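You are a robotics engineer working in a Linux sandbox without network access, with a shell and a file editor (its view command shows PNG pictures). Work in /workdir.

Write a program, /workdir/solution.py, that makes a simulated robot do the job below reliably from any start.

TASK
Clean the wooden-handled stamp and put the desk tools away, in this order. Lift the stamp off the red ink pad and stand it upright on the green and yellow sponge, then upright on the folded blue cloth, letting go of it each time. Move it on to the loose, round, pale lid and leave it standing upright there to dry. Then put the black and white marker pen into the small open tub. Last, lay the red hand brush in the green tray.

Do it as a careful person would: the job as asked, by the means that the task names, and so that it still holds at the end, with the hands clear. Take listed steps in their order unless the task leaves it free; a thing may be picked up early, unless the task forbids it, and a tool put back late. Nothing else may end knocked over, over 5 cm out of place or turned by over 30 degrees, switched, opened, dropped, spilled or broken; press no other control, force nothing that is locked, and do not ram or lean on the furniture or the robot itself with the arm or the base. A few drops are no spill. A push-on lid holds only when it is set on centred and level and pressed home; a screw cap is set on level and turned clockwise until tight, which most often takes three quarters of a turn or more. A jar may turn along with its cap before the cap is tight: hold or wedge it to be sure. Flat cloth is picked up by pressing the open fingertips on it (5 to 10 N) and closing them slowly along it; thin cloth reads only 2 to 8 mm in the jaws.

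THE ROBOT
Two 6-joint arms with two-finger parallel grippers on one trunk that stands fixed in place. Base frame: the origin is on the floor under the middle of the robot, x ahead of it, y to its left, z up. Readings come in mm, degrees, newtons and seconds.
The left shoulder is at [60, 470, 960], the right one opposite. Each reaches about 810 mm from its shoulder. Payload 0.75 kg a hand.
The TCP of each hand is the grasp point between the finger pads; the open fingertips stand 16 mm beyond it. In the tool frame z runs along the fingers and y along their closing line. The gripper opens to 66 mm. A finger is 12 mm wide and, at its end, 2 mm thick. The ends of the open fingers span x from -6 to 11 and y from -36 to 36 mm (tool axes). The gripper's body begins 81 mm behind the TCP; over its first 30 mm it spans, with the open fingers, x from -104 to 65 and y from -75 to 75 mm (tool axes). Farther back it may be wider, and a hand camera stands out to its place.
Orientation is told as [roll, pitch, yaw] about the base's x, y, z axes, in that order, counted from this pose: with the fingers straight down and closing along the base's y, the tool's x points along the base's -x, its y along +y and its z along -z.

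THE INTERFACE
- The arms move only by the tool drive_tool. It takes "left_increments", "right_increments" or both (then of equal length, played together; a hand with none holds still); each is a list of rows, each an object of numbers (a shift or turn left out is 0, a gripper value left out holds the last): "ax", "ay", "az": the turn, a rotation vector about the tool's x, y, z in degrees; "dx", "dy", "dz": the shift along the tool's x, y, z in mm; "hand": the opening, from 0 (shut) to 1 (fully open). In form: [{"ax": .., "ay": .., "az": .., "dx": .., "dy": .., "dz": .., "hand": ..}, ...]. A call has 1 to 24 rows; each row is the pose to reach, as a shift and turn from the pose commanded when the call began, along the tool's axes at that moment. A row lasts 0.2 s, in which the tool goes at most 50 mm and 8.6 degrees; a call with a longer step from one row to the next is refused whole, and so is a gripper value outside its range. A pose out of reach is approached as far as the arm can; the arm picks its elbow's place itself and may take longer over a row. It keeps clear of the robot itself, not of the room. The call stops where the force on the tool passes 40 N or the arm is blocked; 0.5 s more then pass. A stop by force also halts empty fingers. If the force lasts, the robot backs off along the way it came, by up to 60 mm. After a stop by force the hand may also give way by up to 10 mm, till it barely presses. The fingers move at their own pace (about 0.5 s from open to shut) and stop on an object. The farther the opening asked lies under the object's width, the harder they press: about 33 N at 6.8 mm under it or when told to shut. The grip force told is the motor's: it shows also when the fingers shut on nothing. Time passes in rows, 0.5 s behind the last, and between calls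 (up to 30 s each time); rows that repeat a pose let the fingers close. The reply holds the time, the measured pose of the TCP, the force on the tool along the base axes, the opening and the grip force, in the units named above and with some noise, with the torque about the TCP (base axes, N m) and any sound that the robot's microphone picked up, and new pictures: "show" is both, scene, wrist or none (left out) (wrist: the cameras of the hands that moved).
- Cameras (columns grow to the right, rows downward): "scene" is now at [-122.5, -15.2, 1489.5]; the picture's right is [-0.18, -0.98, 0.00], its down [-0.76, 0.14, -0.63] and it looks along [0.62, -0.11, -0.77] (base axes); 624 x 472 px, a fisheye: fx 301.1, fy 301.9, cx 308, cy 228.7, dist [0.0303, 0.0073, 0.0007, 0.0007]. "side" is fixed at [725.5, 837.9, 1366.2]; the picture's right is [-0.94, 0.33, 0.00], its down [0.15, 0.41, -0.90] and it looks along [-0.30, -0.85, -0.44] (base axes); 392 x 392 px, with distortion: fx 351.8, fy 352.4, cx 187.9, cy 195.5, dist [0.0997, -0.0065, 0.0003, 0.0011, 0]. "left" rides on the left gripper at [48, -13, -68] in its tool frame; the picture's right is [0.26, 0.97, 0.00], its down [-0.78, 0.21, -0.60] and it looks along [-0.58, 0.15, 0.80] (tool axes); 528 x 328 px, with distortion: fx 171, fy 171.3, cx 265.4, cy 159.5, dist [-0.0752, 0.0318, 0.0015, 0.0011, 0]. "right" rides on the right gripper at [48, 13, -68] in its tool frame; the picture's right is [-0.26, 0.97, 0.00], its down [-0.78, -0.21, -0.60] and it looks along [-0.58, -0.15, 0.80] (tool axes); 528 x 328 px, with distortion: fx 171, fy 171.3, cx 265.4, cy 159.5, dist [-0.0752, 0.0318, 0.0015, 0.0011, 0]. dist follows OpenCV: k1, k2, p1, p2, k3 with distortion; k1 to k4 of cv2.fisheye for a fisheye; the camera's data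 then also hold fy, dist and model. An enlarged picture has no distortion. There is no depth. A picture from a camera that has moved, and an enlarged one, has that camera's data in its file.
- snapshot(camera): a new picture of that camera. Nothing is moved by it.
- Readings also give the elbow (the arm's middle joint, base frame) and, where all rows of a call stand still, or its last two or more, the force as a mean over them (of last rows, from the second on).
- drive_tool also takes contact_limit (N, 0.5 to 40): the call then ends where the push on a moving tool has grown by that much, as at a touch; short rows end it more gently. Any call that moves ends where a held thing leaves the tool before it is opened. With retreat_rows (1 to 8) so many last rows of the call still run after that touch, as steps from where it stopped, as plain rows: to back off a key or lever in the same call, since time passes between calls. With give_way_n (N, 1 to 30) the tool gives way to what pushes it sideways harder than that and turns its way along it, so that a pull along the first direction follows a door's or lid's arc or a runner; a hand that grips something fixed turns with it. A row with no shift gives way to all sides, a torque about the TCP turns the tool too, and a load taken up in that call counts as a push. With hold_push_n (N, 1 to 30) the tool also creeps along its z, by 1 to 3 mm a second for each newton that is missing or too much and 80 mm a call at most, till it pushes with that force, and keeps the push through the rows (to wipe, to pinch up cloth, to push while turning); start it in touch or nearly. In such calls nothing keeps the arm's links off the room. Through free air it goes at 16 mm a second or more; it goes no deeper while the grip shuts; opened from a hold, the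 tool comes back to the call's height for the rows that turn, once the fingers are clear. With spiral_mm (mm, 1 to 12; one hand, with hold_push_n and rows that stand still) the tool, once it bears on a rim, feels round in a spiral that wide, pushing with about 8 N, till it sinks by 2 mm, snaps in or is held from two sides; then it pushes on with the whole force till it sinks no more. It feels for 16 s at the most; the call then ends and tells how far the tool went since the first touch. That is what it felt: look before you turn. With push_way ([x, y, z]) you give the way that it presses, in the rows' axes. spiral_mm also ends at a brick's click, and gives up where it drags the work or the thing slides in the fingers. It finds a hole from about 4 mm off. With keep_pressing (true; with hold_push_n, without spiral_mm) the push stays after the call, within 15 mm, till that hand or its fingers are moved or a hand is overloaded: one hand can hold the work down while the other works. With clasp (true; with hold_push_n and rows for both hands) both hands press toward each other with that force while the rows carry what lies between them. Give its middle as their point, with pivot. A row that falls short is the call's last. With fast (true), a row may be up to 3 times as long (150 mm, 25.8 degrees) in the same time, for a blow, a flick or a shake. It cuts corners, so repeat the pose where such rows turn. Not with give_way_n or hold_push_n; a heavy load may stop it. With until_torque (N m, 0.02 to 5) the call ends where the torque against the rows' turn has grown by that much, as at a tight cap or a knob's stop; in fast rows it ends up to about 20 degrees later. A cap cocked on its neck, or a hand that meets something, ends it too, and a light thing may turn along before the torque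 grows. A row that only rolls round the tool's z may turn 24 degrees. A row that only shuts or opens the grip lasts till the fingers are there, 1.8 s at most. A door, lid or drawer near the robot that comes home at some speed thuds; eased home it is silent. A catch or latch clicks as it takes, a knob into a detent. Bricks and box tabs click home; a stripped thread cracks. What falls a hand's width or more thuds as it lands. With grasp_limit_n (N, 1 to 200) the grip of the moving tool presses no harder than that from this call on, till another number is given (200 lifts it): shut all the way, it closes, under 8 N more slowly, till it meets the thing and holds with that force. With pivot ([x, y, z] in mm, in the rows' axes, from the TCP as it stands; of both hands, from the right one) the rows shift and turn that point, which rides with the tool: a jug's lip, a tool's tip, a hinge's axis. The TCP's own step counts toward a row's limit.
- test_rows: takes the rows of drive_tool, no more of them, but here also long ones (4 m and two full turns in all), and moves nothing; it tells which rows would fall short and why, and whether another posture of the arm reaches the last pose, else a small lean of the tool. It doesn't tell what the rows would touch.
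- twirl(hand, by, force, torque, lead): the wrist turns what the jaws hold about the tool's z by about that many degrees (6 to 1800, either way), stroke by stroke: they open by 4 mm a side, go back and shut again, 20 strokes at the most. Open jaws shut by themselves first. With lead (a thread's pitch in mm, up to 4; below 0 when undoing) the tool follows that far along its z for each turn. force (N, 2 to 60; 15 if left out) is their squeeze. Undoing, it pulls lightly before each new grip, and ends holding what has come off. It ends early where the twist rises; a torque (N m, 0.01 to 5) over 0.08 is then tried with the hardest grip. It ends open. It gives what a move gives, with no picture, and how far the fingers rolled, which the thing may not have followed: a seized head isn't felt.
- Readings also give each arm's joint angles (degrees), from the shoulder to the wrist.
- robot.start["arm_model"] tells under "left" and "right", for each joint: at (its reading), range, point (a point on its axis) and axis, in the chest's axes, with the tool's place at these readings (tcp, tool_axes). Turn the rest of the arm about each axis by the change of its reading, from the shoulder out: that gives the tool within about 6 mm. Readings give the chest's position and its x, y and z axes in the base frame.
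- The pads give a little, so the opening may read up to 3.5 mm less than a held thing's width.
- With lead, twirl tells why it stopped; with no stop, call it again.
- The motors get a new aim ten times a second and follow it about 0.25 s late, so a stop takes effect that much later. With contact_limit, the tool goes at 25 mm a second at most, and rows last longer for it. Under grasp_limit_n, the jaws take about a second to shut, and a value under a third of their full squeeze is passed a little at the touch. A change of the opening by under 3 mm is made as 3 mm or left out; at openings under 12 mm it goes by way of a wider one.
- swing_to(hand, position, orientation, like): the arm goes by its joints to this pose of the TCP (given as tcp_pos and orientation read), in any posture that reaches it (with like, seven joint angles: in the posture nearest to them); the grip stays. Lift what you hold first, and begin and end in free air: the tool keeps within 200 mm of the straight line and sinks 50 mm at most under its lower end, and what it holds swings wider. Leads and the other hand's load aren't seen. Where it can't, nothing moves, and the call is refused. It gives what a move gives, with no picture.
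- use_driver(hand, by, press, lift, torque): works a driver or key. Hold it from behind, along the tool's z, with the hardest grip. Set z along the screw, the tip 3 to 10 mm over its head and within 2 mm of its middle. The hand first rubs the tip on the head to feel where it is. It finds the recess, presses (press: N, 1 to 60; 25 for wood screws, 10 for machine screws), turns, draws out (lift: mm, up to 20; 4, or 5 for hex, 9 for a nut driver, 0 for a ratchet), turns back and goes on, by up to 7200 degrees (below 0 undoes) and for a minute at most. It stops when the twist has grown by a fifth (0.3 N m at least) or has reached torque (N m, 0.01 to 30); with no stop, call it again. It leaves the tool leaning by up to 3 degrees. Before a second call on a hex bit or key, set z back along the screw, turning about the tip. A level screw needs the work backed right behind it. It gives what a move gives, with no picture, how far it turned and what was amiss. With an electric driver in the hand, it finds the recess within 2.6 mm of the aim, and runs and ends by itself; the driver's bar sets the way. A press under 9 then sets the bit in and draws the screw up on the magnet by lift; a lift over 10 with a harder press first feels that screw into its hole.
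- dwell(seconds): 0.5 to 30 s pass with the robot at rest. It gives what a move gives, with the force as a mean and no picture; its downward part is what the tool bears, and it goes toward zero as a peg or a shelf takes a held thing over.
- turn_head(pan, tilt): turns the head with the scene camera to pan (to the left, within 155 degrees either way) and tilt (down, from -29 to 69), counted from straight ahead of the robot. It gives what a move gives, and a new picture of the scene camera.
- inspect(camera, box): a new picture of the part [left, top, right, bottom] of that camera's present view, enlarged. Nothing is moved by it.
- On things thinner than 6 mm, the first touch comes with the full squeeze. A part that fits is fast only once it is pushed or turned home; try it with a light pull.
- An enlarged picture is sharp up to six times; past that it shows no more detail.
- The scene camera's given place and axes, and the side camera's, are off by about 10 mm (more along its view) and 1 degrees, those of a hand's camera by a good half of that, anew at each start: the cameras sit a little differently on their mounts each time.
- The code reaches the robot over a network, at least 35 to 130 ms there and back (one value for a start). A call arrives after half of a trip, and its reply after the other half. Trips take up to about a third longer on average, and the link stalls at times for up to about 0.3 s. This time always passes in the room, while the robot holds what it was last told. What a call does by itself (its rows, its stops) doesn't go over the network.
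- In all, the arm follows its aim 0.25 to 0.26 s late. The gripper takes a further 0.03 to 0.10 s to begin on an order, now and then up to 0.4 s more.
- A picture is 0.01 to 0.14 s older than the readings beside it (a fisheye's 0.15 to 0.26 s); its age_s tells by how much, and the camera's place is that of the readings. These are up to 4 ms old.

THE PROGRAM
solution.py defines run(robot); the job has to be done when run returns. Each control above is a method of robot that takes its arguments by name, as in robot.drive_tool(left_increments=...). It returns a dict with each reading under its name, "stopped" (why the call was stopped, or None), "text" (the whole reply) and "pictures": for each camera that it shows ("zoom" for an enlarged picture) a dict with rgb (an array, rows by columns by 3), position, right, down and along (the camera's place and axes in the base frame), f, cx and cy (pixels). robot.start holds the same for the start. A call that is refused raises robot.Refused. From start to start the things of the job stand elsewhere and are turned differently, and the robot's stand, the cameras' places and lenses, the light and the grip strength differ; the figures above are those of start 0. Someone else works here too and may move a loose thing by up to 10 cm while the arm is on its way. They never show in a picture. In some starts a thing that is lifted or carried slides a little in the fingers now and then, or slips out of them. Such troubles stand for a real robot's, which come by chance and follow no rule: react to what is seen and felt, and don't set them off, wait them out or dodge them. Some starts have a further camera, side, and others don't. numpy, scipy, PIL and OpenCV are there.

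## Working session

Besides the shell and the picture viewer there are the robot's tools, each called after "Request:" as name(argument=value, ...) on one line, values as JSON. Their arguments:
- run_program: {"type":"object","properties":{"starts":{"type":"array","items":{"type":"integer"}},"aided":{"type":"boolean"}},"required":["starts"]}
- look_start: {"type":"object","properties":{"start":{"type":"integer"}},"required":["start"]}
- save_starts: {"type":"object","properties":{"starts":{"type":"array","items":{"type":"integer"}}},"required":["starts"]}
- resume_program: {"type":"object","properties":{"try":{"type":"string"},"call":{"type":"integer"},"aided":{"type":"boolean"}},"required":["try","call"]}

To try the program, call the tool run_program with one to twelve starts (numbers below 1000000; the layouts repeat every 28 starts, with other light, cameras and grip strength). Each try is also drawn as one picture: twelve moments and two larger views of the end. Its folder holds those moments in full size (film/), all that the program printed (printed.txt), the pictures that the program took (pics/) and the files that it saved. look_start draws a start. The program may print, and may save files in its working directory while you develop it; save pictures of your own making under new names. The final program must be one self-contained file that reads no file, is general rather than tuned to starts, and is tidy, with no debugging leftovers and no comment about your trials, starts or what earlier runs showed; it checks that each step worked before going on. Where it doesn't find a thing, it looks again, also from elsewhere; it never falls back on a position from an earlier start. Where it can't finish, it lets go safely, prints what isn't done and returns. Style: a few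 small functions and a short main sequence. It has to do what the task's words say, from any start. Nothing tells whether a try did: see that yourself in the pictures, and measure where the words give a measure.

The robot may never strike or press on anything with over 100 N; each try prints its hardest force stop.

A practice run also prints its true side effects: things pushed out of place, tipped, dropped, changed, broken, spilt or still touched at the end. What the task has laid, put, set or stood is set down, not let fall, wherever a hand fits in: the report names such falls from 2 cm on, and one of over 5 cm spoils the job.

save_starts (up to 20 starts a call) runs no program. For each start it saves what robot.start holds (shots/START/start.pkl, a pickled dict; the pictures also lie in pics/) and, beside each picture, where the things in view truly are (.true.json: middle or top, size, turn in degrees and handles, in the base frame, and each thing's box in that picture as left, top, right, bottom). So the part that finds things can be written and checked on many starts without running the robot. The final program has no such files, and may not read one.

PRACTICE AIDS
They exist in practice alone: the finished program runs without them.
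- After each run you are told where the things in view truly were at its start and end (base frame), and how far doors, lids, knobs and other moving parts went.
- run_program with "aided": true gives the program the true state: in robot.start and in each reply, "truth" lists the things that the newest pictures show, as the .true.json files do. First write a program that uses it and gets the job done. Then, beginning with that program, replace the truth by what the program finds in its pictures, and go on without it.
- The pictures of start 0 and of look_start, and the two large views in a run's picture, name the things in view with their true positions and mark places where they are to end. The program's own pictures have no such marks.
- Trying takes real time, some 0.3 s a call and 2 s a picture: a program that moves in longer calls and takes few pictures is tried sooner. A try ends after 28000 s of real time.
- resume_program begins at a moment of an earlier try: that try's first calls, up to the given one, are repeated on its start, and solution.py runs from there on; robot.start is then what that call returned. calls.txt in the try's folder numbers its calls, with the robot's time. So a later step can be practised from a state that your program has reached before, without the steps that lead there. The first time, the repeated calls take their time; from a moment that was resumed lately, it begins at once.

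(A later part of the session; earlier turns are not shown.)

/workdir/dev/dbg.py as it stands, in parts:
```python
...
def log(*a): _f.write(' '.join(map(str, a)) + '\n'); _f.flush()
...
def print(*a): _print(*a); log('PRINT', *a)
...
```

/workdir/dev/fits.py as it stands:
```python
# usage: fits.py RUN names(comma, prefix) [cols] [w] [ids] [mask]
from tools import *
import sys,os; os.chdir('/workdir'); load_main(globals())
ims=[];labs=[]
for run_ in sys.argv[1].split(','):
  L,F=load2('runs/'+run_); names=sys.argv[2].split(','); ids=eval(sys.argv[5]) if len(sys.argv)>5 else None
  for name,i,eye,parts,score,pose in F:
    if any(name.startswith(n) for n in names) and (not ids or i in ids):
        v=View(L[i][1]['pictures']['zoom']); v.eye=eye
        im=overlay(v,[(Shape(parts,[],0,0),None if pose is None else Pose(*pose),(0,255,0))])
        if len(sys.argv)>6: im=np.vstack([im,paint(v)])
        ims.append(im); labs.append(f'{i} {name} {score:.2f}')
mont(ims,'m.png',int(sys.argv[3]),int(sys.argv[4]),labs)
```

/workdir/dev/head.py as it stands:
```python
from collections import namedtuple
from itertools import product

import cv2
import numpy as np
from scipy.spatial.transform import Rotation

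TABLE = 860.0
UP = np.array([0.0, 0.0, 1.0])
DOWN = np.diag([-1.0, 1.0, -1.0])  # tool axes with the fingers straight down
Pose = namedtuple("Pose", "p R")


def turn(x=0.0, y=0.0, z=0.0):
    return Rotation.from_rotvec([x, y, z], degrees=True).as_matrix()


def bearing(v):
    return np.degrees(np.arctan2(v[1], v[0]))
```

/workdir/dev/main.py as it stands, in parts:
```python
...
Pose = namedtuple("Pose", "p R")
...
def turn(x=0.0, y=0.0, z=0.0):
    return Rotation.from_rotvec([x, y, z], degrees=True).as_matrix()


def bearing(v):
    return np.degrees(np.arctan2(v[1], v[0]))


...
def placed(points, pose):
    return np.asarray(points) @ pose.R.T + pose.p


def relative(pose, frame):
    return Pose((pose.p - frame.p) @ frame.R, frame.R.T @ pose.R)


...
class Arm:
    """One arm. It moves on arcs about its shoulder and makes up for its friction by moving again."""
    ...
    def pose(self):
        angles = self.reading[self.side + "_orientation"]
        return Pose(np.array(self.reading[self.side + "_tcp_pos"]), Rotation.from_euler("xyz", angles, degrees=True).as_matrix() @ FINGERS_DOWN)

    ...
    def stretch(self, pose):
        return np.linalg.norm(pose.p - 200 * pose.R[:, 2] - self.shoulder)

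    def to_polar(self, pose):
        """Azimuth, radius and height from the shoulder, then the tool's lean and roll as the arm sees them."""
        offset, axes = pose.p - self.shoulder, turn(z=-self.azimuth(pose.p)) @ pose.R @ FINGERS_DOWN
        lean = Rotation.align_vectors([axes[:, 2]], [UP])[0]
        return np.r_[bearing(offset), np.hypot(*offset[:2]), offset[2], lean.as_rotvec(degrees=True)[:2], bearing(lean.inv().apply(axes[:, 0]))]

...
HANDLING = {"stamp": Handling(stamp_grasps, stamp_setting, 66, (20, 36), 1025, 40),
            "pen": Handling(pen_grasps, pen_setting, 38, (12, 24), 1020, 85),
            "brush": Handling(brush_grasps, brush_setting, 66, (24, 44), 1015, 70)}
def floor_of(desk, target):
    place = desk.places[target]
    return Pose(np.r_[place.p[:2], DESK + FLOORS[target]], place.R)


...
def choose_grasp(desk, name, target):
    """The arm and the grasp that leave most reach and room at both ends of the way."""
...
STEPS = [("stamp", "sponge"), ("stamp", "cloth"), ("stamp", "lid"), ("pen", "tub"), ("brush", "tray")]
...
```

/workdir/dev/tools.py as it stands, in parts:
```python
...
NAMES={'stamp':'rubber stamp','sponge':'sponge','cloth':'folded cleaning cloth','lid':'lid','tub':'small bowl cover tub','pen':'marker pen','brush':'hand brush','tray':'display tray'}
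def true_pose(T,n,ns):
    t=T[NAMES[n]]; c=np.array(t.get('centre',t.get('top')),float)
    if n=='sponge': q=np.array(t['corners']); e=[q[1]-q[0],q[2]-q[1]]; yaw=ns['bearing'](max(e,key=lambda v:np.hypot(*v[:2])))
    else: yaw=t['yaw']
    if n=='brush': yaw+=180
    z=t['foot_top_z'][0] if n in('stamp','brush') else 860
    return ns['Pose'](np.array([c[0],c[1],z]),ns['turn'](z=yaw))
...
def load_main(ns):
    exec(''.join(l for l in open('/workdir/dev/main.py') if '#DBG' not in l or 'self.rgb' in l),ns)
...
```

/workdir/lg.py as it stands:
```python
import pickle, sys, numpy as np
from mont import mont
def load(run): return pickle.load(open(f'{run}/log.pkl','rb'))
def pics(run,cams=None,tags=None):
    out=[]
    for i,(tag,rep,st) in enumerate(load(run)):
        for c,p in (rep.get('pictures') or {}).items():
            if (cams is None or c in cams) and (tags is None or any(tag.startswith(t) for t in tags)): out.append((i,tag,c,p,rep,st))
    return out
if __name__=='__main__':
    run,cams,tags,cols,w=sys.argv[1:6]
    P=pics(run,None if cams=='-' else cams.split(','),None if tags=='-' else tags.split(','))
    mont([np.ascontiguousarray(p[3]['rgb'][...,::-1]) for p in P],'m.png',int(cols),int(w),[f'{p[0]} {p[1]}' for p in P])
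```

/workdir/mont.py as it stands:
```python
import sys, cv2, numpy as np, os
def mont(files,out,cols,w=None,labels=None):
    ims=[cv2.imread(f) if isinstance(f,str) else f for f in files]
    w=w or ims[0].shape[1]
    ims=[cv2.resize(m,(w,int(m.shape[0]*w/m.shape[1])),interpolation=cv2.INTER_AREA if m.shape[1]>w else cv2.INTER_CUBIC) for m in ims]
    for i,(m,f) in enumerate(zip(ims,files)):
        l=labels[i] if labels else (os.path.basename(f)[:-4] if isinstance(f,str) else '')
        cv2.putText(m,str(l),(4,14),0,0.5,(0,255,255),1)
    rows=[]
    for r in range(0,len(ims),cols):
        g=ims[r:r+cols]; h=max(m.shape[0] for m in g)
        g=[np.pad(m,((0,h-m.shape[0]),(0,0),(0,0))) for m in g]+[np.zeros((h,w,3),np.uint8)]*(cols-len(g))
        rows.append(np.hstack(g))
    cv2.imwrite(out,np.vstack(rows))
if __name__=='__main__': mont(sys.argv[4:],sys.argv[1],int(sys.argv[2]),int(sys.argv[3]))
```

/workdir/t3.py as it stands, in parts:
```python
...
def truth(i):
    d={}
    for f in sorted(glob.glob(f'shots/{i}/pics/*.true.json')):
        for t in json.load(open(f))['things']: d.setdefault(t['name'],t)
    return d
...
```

View /workdir/m.png

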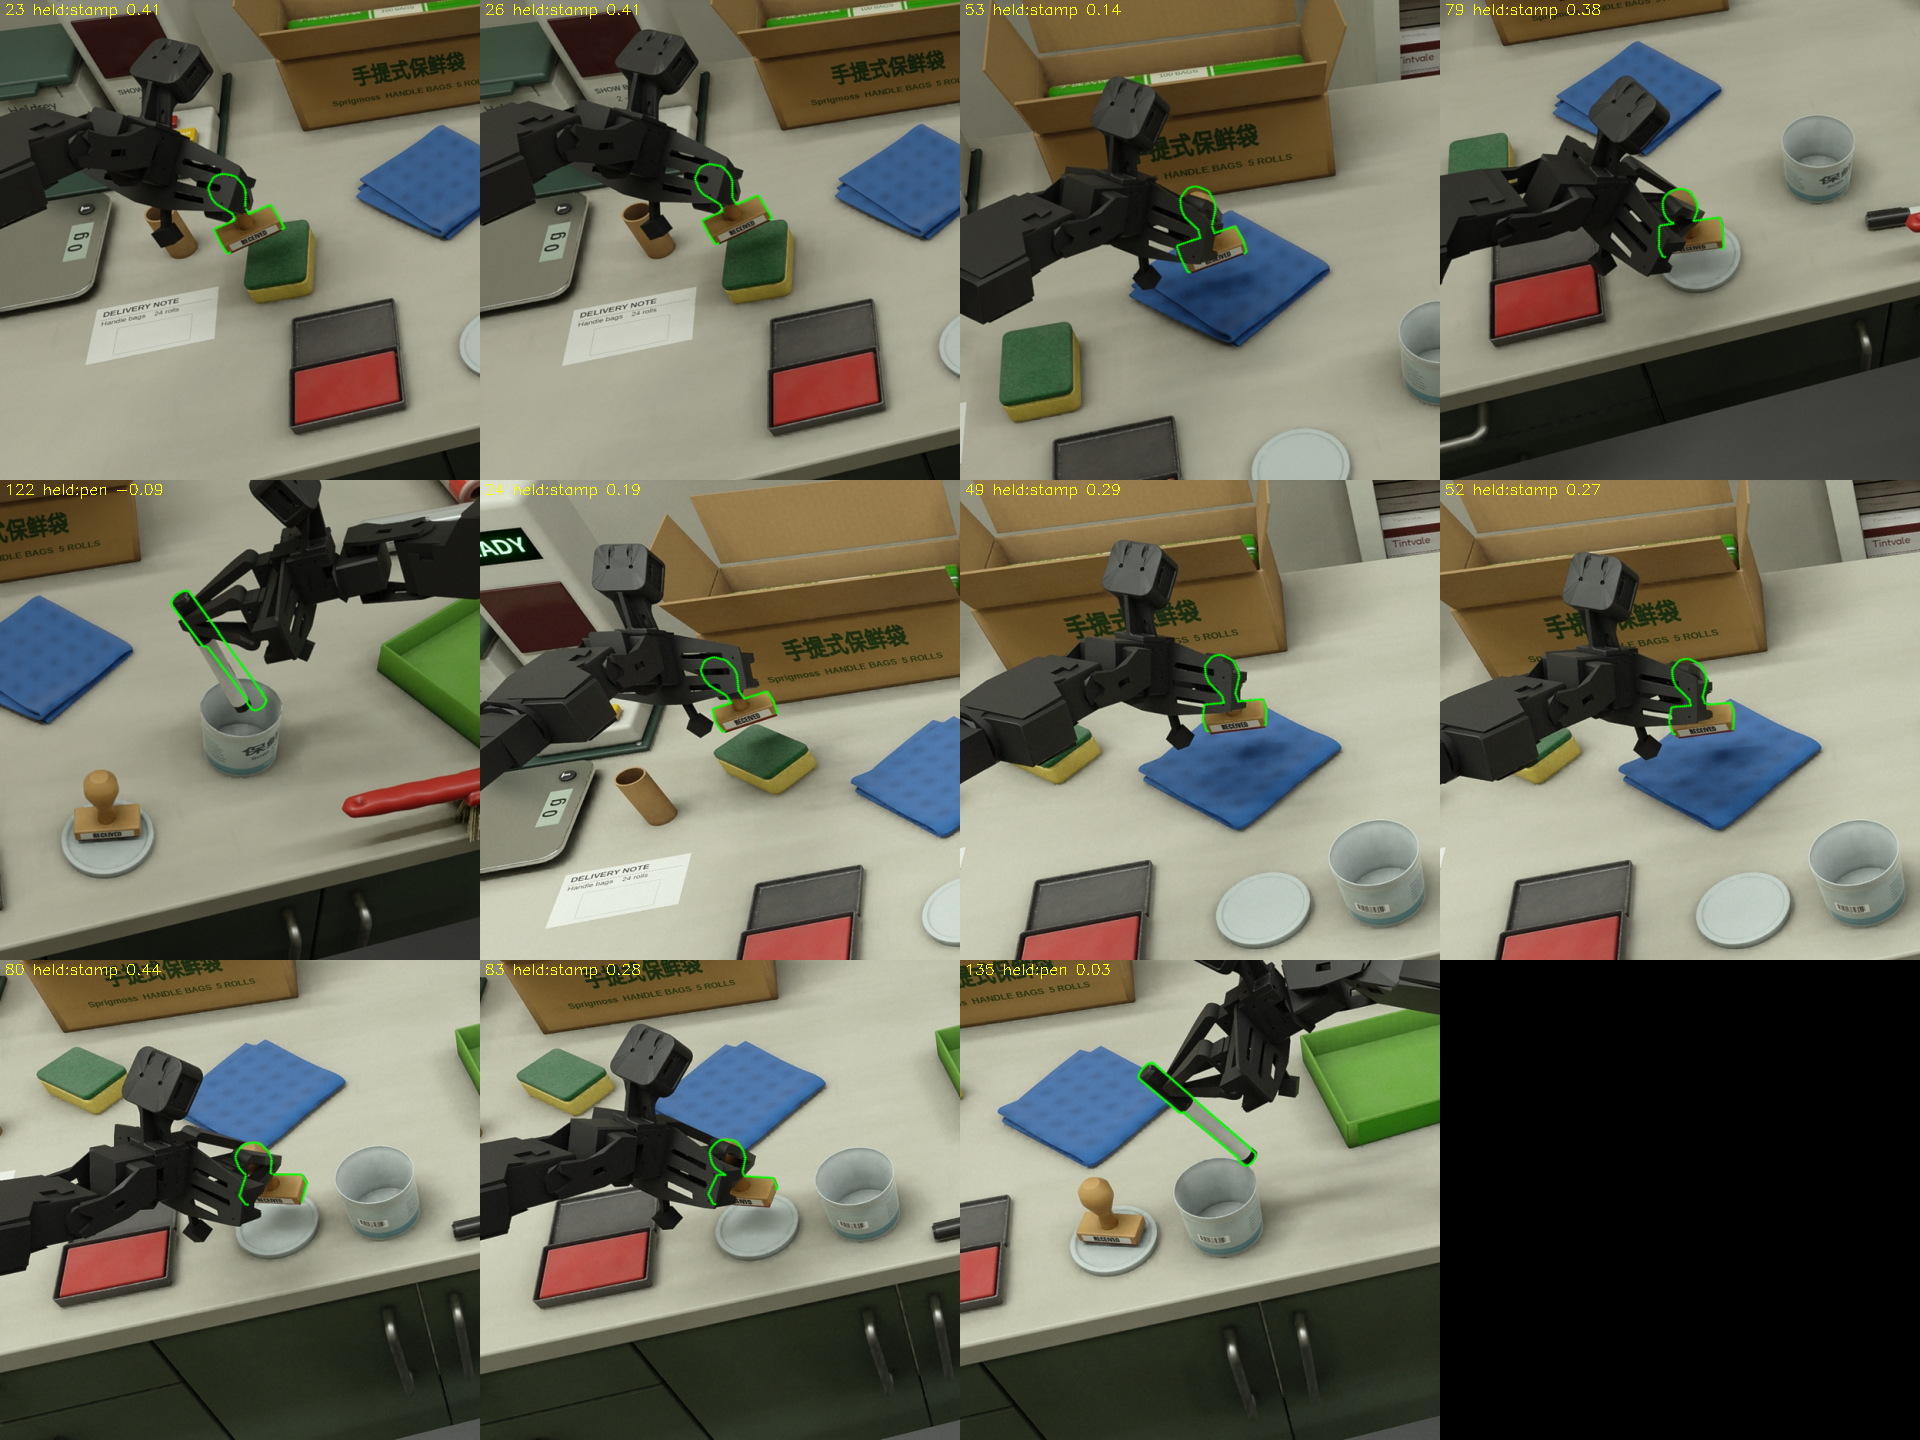

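```bash
cd /workdir && grep -n "" runs/009_start5/dbg.txt | cut -c1-175 | sed -n '62,112p'; python3 - <<'EOF'
import pickle
L,F=pickle.load(open('runs/009_start5/log.pkl','rb'))
for i,(n,rep,kw) in enumerate(L):
    if rep.get('stopped') and 'passed' in rep['stopped'] or (rep.get('stopped') and 'changed' not in rep['stopped']): print(i,rep['stopped'][:300]); print(kw)
EOF
```

```text
62:   m#40 go<pick l t=54 [479 210 977] e [-0.8 -0.7  0.2] [0 0 0] F [ 3 -2  7] gap 65.5 J [ 32   4 116  -2  10   2]
63:   fit#41 tips 0.40 ([473, 210, 971], 148) [-7.3  4.1  0.1] 
64:   fit#41 hand:stamp 0.57 ([515, 198, 886], 113) [5.3 8.6 6.1] ([515.0, 184.0, 931.0], -70.0, 0)
65:   grip 66 gap 65.5
66:   m#43 go<pick l t=57 [496 212 961] e [-4.3  1.7 -6.8] [0 1 0] F [-12   7   1] gap 65.5 J [ 30   8 114   3   9  -3]
67:   m#44 go<pick l t=58 [500 210 966] e [ 0.4  0.7 -1.2] [0 0 0] F [-12   7  -3] gap 65.5 J [ 30   8 113   0   9   0]
68:   m#45 go<pick l t=59 [513 202 957] e [-0.2 -0.   1.8] [0 0 0] F [-13   6   1] gap 65.5 J [ 31  11 110   1   8  -2]
69:   m#46 go<pick l t=60 [522 198 946] e [ 0.6  0.6 -0.8] [0 0 0] F [-12   9   0] gap 65.5 J [ 31  14 109  -2   7   2]
70:   grip 0 gap 29.7
71:   truth grasped stamp ([516.0, 185.0, 931.0], -69.0, 1)
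72:   m#48 rise<pick l t=62 [ 524  198 1006] e [  0.5  -0.6 -18.6] [1 2 0] F [ -3   0 -10] gap 29.7 J [ 31  10 101  -1  21   1]
73:   truth lifted stamp ([518.0, 187.0, 990.0], -69.0, 2)
74:   m#49 rise<put l t=63 [ 524  197 1024] e [ 0.6 -0.2 -1.5] [0 0 0] F [ -2  -1 -10] gap 29.7 J [31  9 99 -1 24  1]
75:   m#50 go<put l t=65 [ 596   21 1047] e [ 1.3  1.6 22.2] [-1 -2  0] F [-22  19  -8] gap 29.7 J [40 38 53  0 32  0]
76:   m#51 go<put l t=67 [595  17 982] e [-0.  -2.9  7.6] [-1 -1  0] F [ 7 -4  5] gap 29.7 J [40 40 60  1 23 -1]
77:   m#52 go<put l t=68 [593  18 974] e [-2.1 -1.5 -0.7] [0 0 0] F [-1  0  3] gap 29.7 J [40 41 61  1 23 -1]
78:   fit#53 cloth 0.75 ([593, 18, 860], 38) ([612.0, -5.0, 870.0], -142.0, 0)
79:   fit#53 held:stamp 0.14 ([571, 25, 919], 102) [-19.5   8.9   0.1] [-1.  2. -1.] ([585.0, 5.0, 957.0], -79.0, 5)
80:   truth hover stamp ([585.0, 5.0, 957.0], -79.0, 5)
81:   m#54 go<touch_down l t=69 [596  20 957] e [ 1.3 -0.2  0.5] [0 0 0] F [ 3 -4  6] gap 29.7 J [40 42 62  2 21 -2]
82:   STOP stopped in row 9 (left hand): the force on the tool changed by as much as was asked; the commanded pose now li
83:   m#55 touch_down<put l t=71 [596  20 936] e [ 0.4  0.5 19.5] [0 1 0] F [-7  4 -2] gap 29.7 J [40 43 64  2 18 -2]
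84:   STOP stopped in row 4 (left hand): the force on the tool changed by as much as was asked; the commanded pose now li
85:   m#56 touch_down<put l t=73 [596  21 936] e [ 0.8  1.2 19.4] [1 0 0] F [ 7 -7  1] gap 29.7 J [40 43 64  0 18 -1]
86:   truth down stamp ([587.0, 8.0, 920.0], -79.0, 2)
87:   grip 61.7 gap 61.7
88:   m#58 let_go<put l t=75 [562  50 992] e [  1.1   0.3 -10.7] [1 1 0] F [ 19 -15  -1] gap 61.7 J [40 30 75  1 21 -1]
89:   grip 66 gap 65.7
90:   m#60 rise<let_go l t=78 [ 562   51 1063] e [ 0.7  0.6 -7.3] [1 1 0] F [ -4   3 -10] gap 65.7 J [40 28 64  0 34  0]
91:   truth left stamp ([588.0, 7.0, 919.0], -79.0, 0)
92:   truth left cloth ([609.0, -1.0, 870.0], -141.0, 0)
93:   fit#61 cloth 0.89 ([590, 21, 860], 39) ([609.0, -1.0, 870.0], -141.0, 0)
94:   fit#62 stamp 0.92 ([573, 28, 880], 100) ([588.0, 7.0, 919.0], -79.0, 0)
95:   offset [ 8.8 16.6]
96:   fit#63 stamp 0.91 ([573, 28, 880], 101) ([588.0, 7.0, 919.0], -79.0, 0)
97:   options [(48, 'l', 0), (18, 'l', 1), (21, 'l', 2), (25, 'l', 3), (86, 'r', 0), (55, 'r', 1), (28, 'r', 2), (26, 'r', 3)]
98:== stamp lid left 1
99:   m#64 go<pick l t=81 [ 502   89 1028] e [ 2.1 -1.5  8.2] [-1 -1  0] F [ 19 -16   4] gap 65.7 J [41 25 66  0 58  0]
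100:   fit#65 tips 0.49 ([494, 90, 1025], 139) [-7.8  4.5  0.7] 
101:   fit#65 hand:stamp 0.92 ([588, 13, 865], 107) [ 15.3 -15.6 -14.5] ([588.0, 7.0, 919.0], -79.0, 0)
102:   m#66 go<pick l t=83 [563  33 982] e [-5.8  0.9 13.9] [-1 -1  0] F [-19  17  -4] gap 65.7 J [41 39 54  0 45  0]
103:   m#67 go<pick l t=84 [568  32 967] e [-0.8 -0.1 -0.7] [0 0 0] F [-22  18  -2] gap 65.7 J [41 41 54  0 45  0]
104:   fit#68 tips 0.48 ([561, 33, 963], 139) [-7.5  4.4  0.2] 
105:   fit#68 hand:stamp 0.61 ([589, 17, 876], 105) [ 1.2  4.8 10.4] ([588.0, 7.0, 919.0], -79.0, 0)
106:   grip 66 gap 65.7
107:   m#70 go<pick l t=86 [582  28 963] e [ 1.  -0.1  2.2] [0 0 0] F [-25  20  -5] gap 65.7 J [40 46 46  0 48  0]
108:   m#71 go<pick l t=87 [591  21 945] e [-0.1  1.1 -0.6] [0 0 0] F [-27  21  -5] gap 65.7 J [40 50 42  0 48  0]
109:   m#72 go<pick l t=88 [598  14 936] e [ 1.1 -0.1  0. ] [0 0 0] F [-28  22  -5] gap 65.7 J [40 54 36  0 50  0]
110:   grip 0 gap 27.9
111:   truth grasped stamp ([589.0, 7.0, 919.0], -79.0, 0)
112:   STOP stopped in row 3 (left hand): the force on the tool passed its limit at 40 N (the readings are from after the 
74 stopped in row 3 (left hand): the force on the tool passed its limit at 40 N (the readings are from after the stop); the commanded pose is now the measured one
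{'left_increments': [{'dx': -18.98991310114957, 'dy': -0.07788715778880953, 'dz': -22.312936471953584, 'ax': 0.012756569439126859, 'ay': -2.9999728523960507, 'az': -0.00039416835562746646}, {'dx': -37.97982620229934, 'dy': -0.15577431557765098, 'dz': -44.62587294390714, 'ax': 0.025522412452688468, 'ay': -5.9999456654400944, 'az': -0.0007870011067971947}, {'dx': -56.969739303449046, 'dy': -0.23366147336649212, 'dz': -66.93880941586062, 'ax': 0.03829753189927703, 'ay': -8.99991843912676, 'az': -0.0011781835722901666}, {'dx': -56.969739303449046, 'dy': -0.23366147336649212, 'dz': -66.93880941586062, 'ax': 0.03829753189927703, 'ay': -8.99991843912676, 'az': -0.0011781835722901666}]}
75 stopped in row 4 (left hand): the force on the tool passed its limit at 40 N (the readings are from after the stop); the commanded pose is now the measured one
{'left_increments': [{'dx': -16.41600420933736, 'dy': -0.06364092730197103, 'dz': -18.23170864389384, 'ax': 0.005624213036313623, 'ay': -2.3333244458755495, 'az': 0.0031416068899102665}, {'dx': -32.83200841867474, 'dy': -0.1272818546040333, 'dz': -36.46341728778781, 'ax': 0.011190387124294347, 'ay': -4.666649036605186, 'az': 0.006275155775750337}, {'dx': -49.24801262801204, 'dy': -0.19092278190609527, 'dz': -54.695125931681694, 'ax': 0.016698505230093065, 'ay': -6.999973772550275, 'az': 0.009399123975453432}, {'dx': -49.24801262801204, 'dy': -0.19092278190609527, 'dz': -54.695125931681694, 'ax': 0.016698505230093065, 'ay': -6.999973772550275, 'az': 0.009399123975453432}]}
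```

```bash
cd /workdir && cat dev/t_plan.py; cat t3.py
```

```text
import sys; sys.path.insert(0,'/workdir/dev')
from tools import *
from t3 import truth
exec(open('/workdir/dev/head.py').read()+open('/workdir/dev/vis.py').read())
ims=[]
for i in range(28):
    T=truth(i); im=np.full((330,480,3),235,np.uint8)
    if 'small bowl cover tub' not in T and 'tub' in T: T['small bowl cover tub']=T['tub']
    px=lambda P:np.c_[(480-P[:,1])*0.38,(900-P[:,0])*0.38]
    for n,c in dict(tray=(0,200,0),cloth=(255,100,0),sponge=(0,120,0),lid=(200,200,0),tub=(150,120,0),pen=(0,0,0),brush=(0,0,255),stamp=(0,130,200)).items():
        if NAMES[n] not in T: continue
        try: P=true_pose(T,n,globals())
        except Exception as e:
            t=T[NAMES[n]]; q=t.get('centre',t.get('top')); P=Pose(np.array([q[0],q[1],860.]),turn(z=(t.get('yaw') or 0)+180*(n=='brush')))
        for col,pts in SHAPES[n].parts:
            h=cv2.convexHull(px(pts@P.R.T+P.p).astype(np.float32))
            cv2.polylines(im,[np.round(h*8).astype(np.int32)],True,c,1,cv2.LINE_AA,3)
            if n=='pen' and col=='dark': cv2.fillPoly(im,[np.round(h*8).astype(np.int32)],c,cv2.LINE_AA,3)
    for y in(470,-470): cv2.circle(im,tuple(px(np.array([[60,y]]))[0].astype(int).tolist()),4,(0,0,0),-1)
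    cv2.putText(im,str(i),(200,20),0,0.7,(0,0,0),2); im[0]=0; im[:,0]=0
    ims.append(im)
mont(ims,'/workdir/m.png',5,400,['']*len(ims))
import json, glob, numpy as np
def truth(i):
    d={}
    for f in sorted(glob.glob(f'shots/{i}/pics/*.true.json')):
        for t in json.load(open(f))['things']: d.setdefault(t['name'],t)
    return d
if __name__=='__main__':
  for i in range(28):
    T=truth(i); s=f'{i:2d} '
    for n,l in (('sponge','sp'),('folded cleaning cloth','cl'),('lid','lid'),('marker pen','pen'),('tub','tub'),('display tray','tray'),('empty label core','core')):
        t=T.get(n)
        if t:
            c=t.get('centre',t.get('top'))
            s+=f" {l} {c[0]:.0f},{c[1]:.0f}"+(f"/{t['yaw']:.0f}" if 'yaw' in t and l in('pen','tray','cl') else '')
    print(s)
  for n in ['delivery note', 'empty label core', 'slim tear-off film roll', 'top bench drawer', 'front carton flap', 'kitchen scale','lid','folded cleaning cloth','sponge']:
    k=0
    for i in range(40):
        t=truth(i).get(n)
        if t and k<2: print(i,t); k+=1
```

```bash
cd /workdir && cat > dev/t_reach.py <<'EOF'
import sys; sys.path.insert(0,'/workdir/dev')
from tools import *
import os; os.chdir('/workdir')
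from t3 import truth
load_main(globals())
class R: start={}
class D: pass
def bend(arm,pose):
    w=pose.p-200*pose.R[:,2]-arm.shoulder; s=np.linalg.norm(w)
    pitch=np.degrees(np.arcsin(w[2]/s)-np.arccos(min(s/606,1)))
    fore=turn(z=bearing(w))@turn(y=-pitch)[:,0]
    return np.degrees(np.arccos(fore@pose.R[:,2]))*np.sign(fore[2]-pose.R[2,2])
def places(i):
    T=truth(i); P={}
    if 'small bowl cover tub' not in T and 'tub' in T: T['small bowl cover tub']=T['tub']
    for n in NAMES:
        if NAMES[n] not in T: continue
        try: P[n]=true_pose(T,n,globals())
        except Exception:
            t=T[NAMES[n]]; q=t.get('centre',t.get('top')); P[n]=Pose(np.array([q[0],q[1],860.+14*(n=='stamp')]),turn(z=(t.get('yaw') or 0)+180*(n=='brush')))
    return P
if __name__=='__main__':
  for i in range(28):
    d=D(); d.places=places(i); d.arms=[Arm(R,'left',1,15),Arm(R,'right',-1,-100)]; s=f'{i:2d}'
    for name,target in STEPS:
        if name not in d.places or target not in d.places: s+=' | ?'; continue
        arm,c=choose_grasp(d,name,target); how=HANDLING[name]; th=d.places[name]; g=how.grasps(arm,th)[c]
        st=how.setting(arm,relative(th,g),floor_of(d,target),bearing(g.R[:,1])-90)
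        s+=f" | {arm.side[0]}{c} s{arm.stretch(g):.0f},{arm.stretch(st):.0f}"+(f" b{bend(arm,st):.0f}" if name!='brush' else '')+(f" r{arm.to_polar(g)[5]:.0f}" if name!='stamp' else '')+(f",{arm.to_polar(st)[5]:.0f}" if name=='brush' else '')
        d.places[name]=Pose(placed(relative(th,g).p,st),st.R@relative(th,g).R)
    print(s)
EOF
python3 dev/t_reach.py
```

```text
 0 | l0 s337,507 b46 | l3 s417,563 b16 | l3 s563,338 b-14 | l1 s578,542 b32 r-105 | r1 s460,602 r58,66
 1 | l0 s345,493 b44 | l0 s493,548 b51 | r0 s531,412 b33 | r1 s387,313 b-33 r62 | r0 s277,428 r73,100
 2 | l0 s369,492 b44 | l2 s428,556 b28 | r1 s545,353 b16 | r1 s215,320 b-32 r-120 | r0 s276,410 r-100,-78
 3 | l0 s355,509 b46 | l2 s444,554 b27 | r2 s547,336 b1 | r1 s404,432 b-29 r-29 | r1 s254,426 r-96,-80
 4 | l0 s353,517 b47 | l1 s483,554 b40 | r0 s552,403 b33 | r1 s388,353 b-31 r-78 | r0 s249,423 r71,80
 5 | l0 s367,466 b41 | l3 s374,561 b16 | r3 s554,350 b-13 | r1 s371,343 b-31 r46 | r0 s273,471 r-110,-52
 6 | l0 s284,254 b36 | l0 s254,465 b39 | l0 s465,417 b34 | r1 s405,324 b-32 r13 | r0 s236,517 r-98,-17
 7 | l1 s390,531 b37 | l2 s501,561 b29 | r0 s465,335 b29 | r0 s378,369 b-31 r-37 | r1 s289,481 r-77,-88
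 8 | l2 s271,544 b27 | l2 s544,541 b25 | l2 s541,366 b3 | r0 s464,497 b29 r-132 | r0 s379,584 r62,76
 9 | l0 s356,487 b43 | l2 s423,567 b30 | r0 s558,400 b32 | r1 s380,349 b-31 r-72 | r1 s265,430 r-61,-69
10 | l0 s304,414 b37 | l0 s414,514 b45 | l0 s514,423 b34 | r1 s462,426 b-29 r39 | r1 s357,450 r58,70
11 | l0 s277,354 b34 | l0 s354,508 b45 | l0 s508,402 b32 | r1 s450,398 b-30 r140 | r0 s256,459 r71,89
12 | l0 s304,502 b45 | l1 s469,561 b42 | l1 s561,390 b18 | r0 s530,486 b29 r-11 | r0 s286,457 r68,76
13 | l0 s427,480 b43 | r2 s545,462 b13 | r0 s525,333 b29 | r1 s319,371 b-31 r5 | r1 s269,412 r-91,-79
14 | l0 s372,522 b48 | l1 s489,541 b38 | r0 s507,384 b31 | r1 s351,330 b-32 r27 | r1 s260,422 r-75,-103
15 | l0 s341,473 b42 | l0 s473,544 b50 | r0 s535,417 b34 | r0 s390,381 b-30 r34 | r0 s283,423 r-109,-66
16 | l0 s298,437 b38 | l0 s437,550 b51 | l0 s550,427 b34 | r1 s437,399 b-30 r79 | r0 s245,424 r76,75
17 | l0 s371,474 b42 | l3 s382,550 b14 | r0 s557,385 b31 | r1 s383,345 b-31 r5 | r1 s254,425 r70,94
18 | l0 s410,472 b42 | r2 s563,472 b15 | r0 s535,348 b29 | r0 s326,359 b-31 r44 | r0 s276,378 r-51,-75
19 | l0 s292,447 b39 | l0 s447,497 b43 | l0 s497,421 b34 | r0 s444,409 b-30 r29 | r0 s303,466 r48,77
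20 | l0 s347,434 b38 | l1 s400,563 b42 | r1 s540,376 b17 | r1 s400,383 b-30 r-39 | r1 s251,399 r-87,-83
21 | l0 s386,518 b48 | l3 s428,563 b16 | r0 s548,370 b30 | r0 s334,318 b-32 r109 | r0 s248,436 r-79,-86
22 | l0 s383,481 b43 | l3 s390,563 b16 | r1 s541,340 b15 | r1 s280,332 b-32 r66 | r1 s339,424 r-59,-90
23 | l0 s369,490 b44 | r2 s554,489 b17 | r0 s551,387 b31 | r0 s327,336 b-32 r105 | r0 s299,454 r-88,-85
24 | l0 s418,539 b51 | l3 s449,559 b16 | r0 s551,340 b29 | r0 s297,381 b-30 r47 | r1 s296,474 r-80,-79
25 | l0 s360,477 b42 | l1 s444,561 b42 | r0 s546,396 b32 | r1 s399,313 b-33 r114 | r1 s276,451 r86,82
26 | l0 s291,381 b35 | l0 s381,540 b50 | l0 s540,419 b34 | r1 s460,413 b-29 r91 | r1 s293,420 r59,66
27 | l0 s300,488 b44 | l2 s423,550 b27 | l2 s550,367 b3 | r1 s406,346 b-31 r-128 | r0 s248,442 r78,68
```

```bash
cd /workdir && grep -n "" runs/009_start5/dbg.txt | cut -c1-175 | sed -n '150,235p'; python3 - <<'EOF'
import pickle
s=pickle.load(open('shots/0/start.pkl','rb'))
for j in s['arm_model']['right']['joints'] if 'joints' in s['arm_model']['right'] else s['arm_model']['right'].items(): print(j)
EOF
```

```text
150:   m#101 go<pick r t=126 [ 330 -255  923] e [-1.  -0.2  1.1] [0 0 0] F [1 0 6] gap 65.9 J [ 38   3 113   0  64 -50]
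151:   fit#102 tips 0.48 ([332, -260, 916], -92) [-5.1  1.9 -6.5] 
152:   fit#102 hand:pen 0.08 ([322, -269, 854], 88) [-7.6 28.3  3.9] ([323.0, -231.0, 869.0], 86.0, 0)
153:PRINT pen to tub: the pen is not where it was
154:   m#103 rise<park r t=128 [ 330 -254 1054] e [  0.1   1.2 -15.9] [-1  2  0] F [ 1  1 -9] gap 65.9 J [ 39  -1  92   0  91 -50]
155:   m#105 park<transfer r t=136 [  12 -728 1143] e [ -3.2  -6.4 -16.7] [ 3 -2  0] F [ 0 -2 -9] gap 65.9 J [-102  -14   89    2  109   -1]
156:   fit#106 pen 0.83 ([316, -185, 860], 87) ([320.0, -207.0, 869.0], 86.0, 0)
157:   options [(309, 'l', 0), (203, 'l', 1), (79, 'r', 0), (46, 'r', 1)]
158:== pen tub right 1
159:   m#108 go<pick r t=145 [ 315 -222 1066] e [  0.5  -4.8 -14.3] [-3  1 -1] F [-9 -9 -5] gap 65.9 J [ 45   1  88  -1  94 -42]
160:   m#109 go<pick r t=146 [ 317 -213  999] e [2.7 4.2 4.2] [ 0 -1  0] F [2 2 6] gap 65.9 J [ 45   1 100   0  78 -42]
161:   fit#110 tips 0.36 ([319, -219, 993], -93) [-5.5  1.9 -6.2] 
162:   fit#110 hand:pen 0.90 ([321, -215, 856], 88) [  4.7 -30.1  -4.2] ([320.0, -207.0, 869.0], 86.0, 0)
163:   m#111 go<pick r t=148 [ 322 -173  926] e [ 0.  -0.6 -0.1] [0 0 0] F [ 0 -2  4] gap 65.9 J [ 49  12 101   0  67 -40]
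164:   fit#112 tips 0.48 ([324, -179, 920], -92) [-5.6  1.8 -5.6] 
165:   fit#112 hand:pen 0.59 ([324, -208, 854], 88) [ 3.4  7.4 -1.8] ([320.0, -207.0, 869.0], 86.0, 0)
166:   grip 38 gap 37.9
167:   m#114 go<pick r t=150 [ 325 -164  900] e [-0.4  0.5  1. ] [0 0 0] F [2 1 6] gap 37.9 J [ 49  15 101   0  64 -39]
168:   m#115 go<touch_down r t=151 [ 325 -164  890] e [-0.3  0.8  0.3] [0 0 0] F [0 3 6] gap 37.9 J [ 49  16 102   0  62 -39]
169:   STOP stopped in row 7 (right hand): the force on the tool changed by as much as was asked; the commanded pose now l
170:   m#116 touch_down<pick r t=153 [ 325 -164  877] e [-0.5  0.1 27.3] [0 0 0] F [-4 -3 -2] gap 37.9 J [ 49  18 103   0  60 -40]
171:   STOP stopped in row 4 (right hand): the force on the tool changed by as much as was asked; the commanded pose now l
172:   m#117 touch_down<pick r t=154 [ 326 -165  876] e [ 0.  -0.1 27.2] [0 0 0] F [3 3 2] gap 38.1 J [ 49  18 103   0  60 -39]
173:   grip 0 gap 19.2
174:   truth grasped pen ([319.0, -209.0, 869.0], 86.0, 0)
175:   m#119 rise<pick r t=157 [ 325 -166 1008] e [  0.2   0.  -11.7] [-1  1  0] F [ 0  1 -9] gap 19.2 J [ 49  10  86   0  85 -39]
176:   truth lifted pen ([319.0, -209.0, 1002.0], 87.0, 2)
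177:   m#120 go<put r t=160 [ 416 -144 1069] e [-2.1 -0.4 18.5] [ 2 -1  0] F [2 2 4] gap 19.2 J [ 29  -3 116  83  34 -99]
178:   m#121 go<put r t=161 [ 418 -145 1053] e [ 0.6 -1.2  1.8] [0 0 0] F [2 0 6] gap 19.2 J [ 29  -1 116  83  34 -99]
179:   fit#122 tub 0.78 ([409, -165, 860], 6) ([416.0, -190.0, 894.0], -47.0, 0)
180:   fit#122 held:pen -0.09 ([395, -136, 1009], 69) [-24.5   6.5  -0.5] [-2. -1.  1.] ([412.0, -162.0, 1007.0], 62.0, 64)
181:   truth hover pen ([412.0, -162.0, 1007.0], 62.0, 64)
182:   m#123 go<touch_down r t=163 [ 419 -144  988] e [0.7 0.1 0.4] [0 0 0] F [2 2 6] gap 19.2 J [  29    6  122  102   34 -122]
183:   STOP stopped in row 8 (right hand): the force on the tool changed by as much as was asked; the commanded pose now l
184:   m#124 touch_down<put r t=165 [ 418 -143  974] e [-0.4  0.9 26.6] [0 1 0] F [ 0  0 -3] gap 19.2 J [  29    7  123  105   35 -125]
185:   truth down pen ([409.0, -162.0, 927.0], 60.0, 62)
186:   grip 51.2 gap 51.2
187:   m#126 let_go<put r t=168 [ 399 -188 1030] e [ 1.9  1.8 -0.9] [0 0 0] F [12  8 -3] gap 51.2 J [  24   -5  125   85   38 -106]
188:   grip 66 gap 65.9
189:   m#128 rise<let_go r t=170 [ 396 -190 1064] e [-2.7 -1.5 -6.2] [0 1 0] F [ 0  2 -8] gap 65.9 J [ 24  -9 121  76  39 -93]
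190:   truth left pen ([423.0, -175.0, 917.0], 64.0, 69)
191:   truth left tub ([412.0, -189.0, 894.0], -48.0, 0)
192:   fit#129 tub 0.79 ([405, -164, 860], -3) ([412.0, -189.0, 894.0], -48.0, 0)
193:   fit#130 pen in tub 0.98 ([403, -168, 860], 64) None
194:   fit#131 brush 0.66 ([264, -345, 860], 91) ([270.0, -384.0, 899.0], -89.0, 0)
195:   options [(876, 'l', 0), (995, 'l', 1), (11, 'r', 0), (11, 'r', 1)]
196:== brush tray right 0
197:   m#133 go<pick r t=178 [ 264 -315 1083] e [ 0.3 -1.9  3.2] [ 0 -1  0] F [-2 -3 -8] gap 65.9 J [ 38 -20 106   0  93 126]
198:   m#134 go<pick r t=179 [ 264 -314 1075] e [ 0.3 -0.3  6.3] [ 1 -1  0] F [2 1 6] gap 65.9 J [ 38 -20 108   0  91 127]
199:   fit#135 tips 0.16 ([265, -311, 1059], 90) [ -2.2  -1.  -16.4] 
200:   fit#135 hand:brush 0.79 ([273, -399, 847], 93) [  9.3 -54.  -13.1] ([270.0, -384.0, 899.0], -89.0, 0)
201:   m#136 go<pick r t=181 [ 273 -414  962] e [-1.3  2.4 -3. ] [0 1 0] F [11  5  2] gap 65.9 J [ 14 -22 132   0  72 101]
202:   fit#137 tips 0.13 ([274, -415, 939], 94) [  0.9  -1.8 -22.9] 
203:   fit#137 hand:brush 0.18 ([270, -403, 851], 94) [-2.9 -3.5  4. ] ([270.0, -384.0, 899.0], -89.0, 0)
204:PRINT brush to tray: the brush is not where it was
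205:   m#138 rise<park r t=183 [ 272 -414 1065] e [-0.4 -0.5 -5.2] [0 0 0] F [ 0 -1 -8] gap 65.9 J [ 14 -25 114   0  93 101]
206:   m#139 park<transfer r t=186 [  12 -722 1159] e [-3.2 -0.6 -1.3] [ 1 -1  0] F [  3  10 -11] gap 65.9 J [-102  -16   88    1  109   -1]
207:   fit#140 brush 0.65 ([264, -345, 860], 91) ([270.0, -384.0, 899.0], -89.0, 0)
208:   options [(876, 'l', 0), (995, 'l', 1), (11, 'r', 0), (11, 'r', 1)]
209:== brush tray right 0
210:   m#141 go<pick r t=191 [ 264 -313 1074] e [ 0.5 -0.2 -5.9] [-1  1  0] F [8 5 6] gap 65.9 J [ 38 -18 106   0  94 127]
211:   m#142 go<pick r t=192 [ 263 -313 1068] e [ 0.2  0.5 -1.4] [0 0 0] F [10  7  6] gap 65.9 J [ 38 -19 108   0  91 127]
212:   fit#143 tips 0.20 ([265, -311, 1049], 91) [ -1.6  -1.2 -18.2] 
213:   fit#143 hand:brush 0.84 ([273, -399, 847], 93) [  9.6 -53.6 -13.2] ([270.0, -384.0, 899.0], -89.0, 0)
214:   m#144 go<pick r t=194 [ 274 -415  964] e [-0.6  1.1 -0.7] [1 0 0] F [10  4  4] gap 65.9 J [ 14 -23 132   1  71 101]
215:   fit#145 tips 0.15 ([273, -410, 952], 91) [ -5.    0.2 -12.5] 
216:   fit#145 hand:brush 0.18 ([270, -400, 851], 94) [-3.2 -1.6  4.3] ([270.0, -384.0, 899.0], -89.0, 0)
217:PRINT brush to tray: the brush is not where it was
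218:   m#146 rise<park r t=196 [ 271 -416 1066] e [-2.2 -1.1 -3.5] [0 0 0] F [ 0 -1 -8] gap 65.9 J [ 14 -27 114   1  92 101]
219:   m#147 park<transfer r t=199 [  18 -721 1154] e [ 1.8  0.2 -6.3] [ 1 -1  0] F [  3   9 -11] gap 65.9 J [-101  -17   89    1  108    0]
220:   fit#148 brush 0.63 ([264, -345, 860], 91) ([270.0, -384.0, 899.0], -89.0, 0)
221:   options [(876, 'l', 0), (995, 'l', 1), (11, 'r', 0), (11, 'r', 1)]
222:== brush tray right 0
223:   m#149 go<pick r t=205 [ 262 -313 1078] e [-1.7  0.6 -1.8] [-1  1  0] F [7 3 6] gap 65.9 J [ 38 -18 106   0  94 128]
224:   m#150 go<pick r t=206 [ 264 -313 1066] e [ 0.7  0.1 -2.8] [0 0 0] F [10  8  7] gap 65.9 J [ 38 -19 108   0  91 127]
225:   fit#151 tips 0.17 ([266, -314, 1046], 92) [  0.6  -1.7 -20.6] 
226:   fit#151 hand:brush 0.79 ([272, -399, 846], 93) [  8.8 -53.9 -13.8] ([270.0, -384.0, 899.0], -89.0, 0)
227:   m#152 go<pick r t=208 [ 274 -415  965] e [0.1 0.5 0.5] [0 0 0] F [10  6  2] gap 65.9 J [ 14 -23 132   1  72 100]
228:   fit#153 tips 0.17 ([275, -414, 944], 94) [ -0.3  -1.4 -20.3] 
229:   fit#153 hand:brush 0.18 ([269, -402, 852], 94) [-3.  -2.7  5.3] ([270.0, -384.0, 899.0], -89.0, 0)
230:PRINT brush to tray: the brush is not where it was
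231:   m#154 rise<park r t=209 [ 274 -416 1066] e [-0.7 -0.5 -3.6] [0 0 0] F [ 2  1 -8] gap 65.9 J [ 14 -26 114   0  92 101]
232:   m#155 park<transfer r t=212 [  13 -722 1153] e [-2.8 -0.9 -6.9] [ 1 -2  0] F [  2   9 -11] gap 65.9 J [-102  -16   89    2  108   -1]
233:   fit#156 brush 0.64 ([264, -345, 860], 91) ([270.0, -384.0, 899.0], -89.0, 0)
234:   options [(876, 'l', 0), (995, 'l', 1), (11, 'r', 0), (11, 'r', 1)]
235:== brush tray right 0
('at', [60.03, 14.28, 0.0, 60.8, 0.16, 105.48, 60.02])
('range', [[-175.0, 175.0], [-104.0, 70.0], [0.0, 0.0], [2.0, 178.0], [-175.0, 175.0], [-105.0, 126.0], [-175.0, 175.0]])
('point', [[60.0, -470.0, -48.1], [60.0, -470.0, 0.0], [60.0, -470.0, 0.0], [125.8, -355.9, 276.0], [222.3, -188.5, 327.5], [270.6, -104.8, 353.3], [269.8, -105.5, 248.5]])
('axis', [[0.0, 0.0, 1.0], [-0.8663, 0.4995, 0.0], [0.0, 0.0, 0.0], [-0.8663, 0.4995, 0.0], [0.4827, 0.8371, 0.2574], [-0.8667, 0.4989, 0.0027], [-0.0072, -0.0072, -0.9999]])
('slides', [False, False, False, False, False, False, False])
('tcp', [269.2, -106.2, 153.5])
('tool_axes', [[-1.0, -0.0002, 0.0064], [-0.0002, 1.0, -0.0072], [-0.0064, -0.0072, -1.0]])
```

```bash
cd /workdir && python3 dev/fits.py 009_start5 hand:brush 2 900 "[135,137]" mask
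```

```text
(no output)
```

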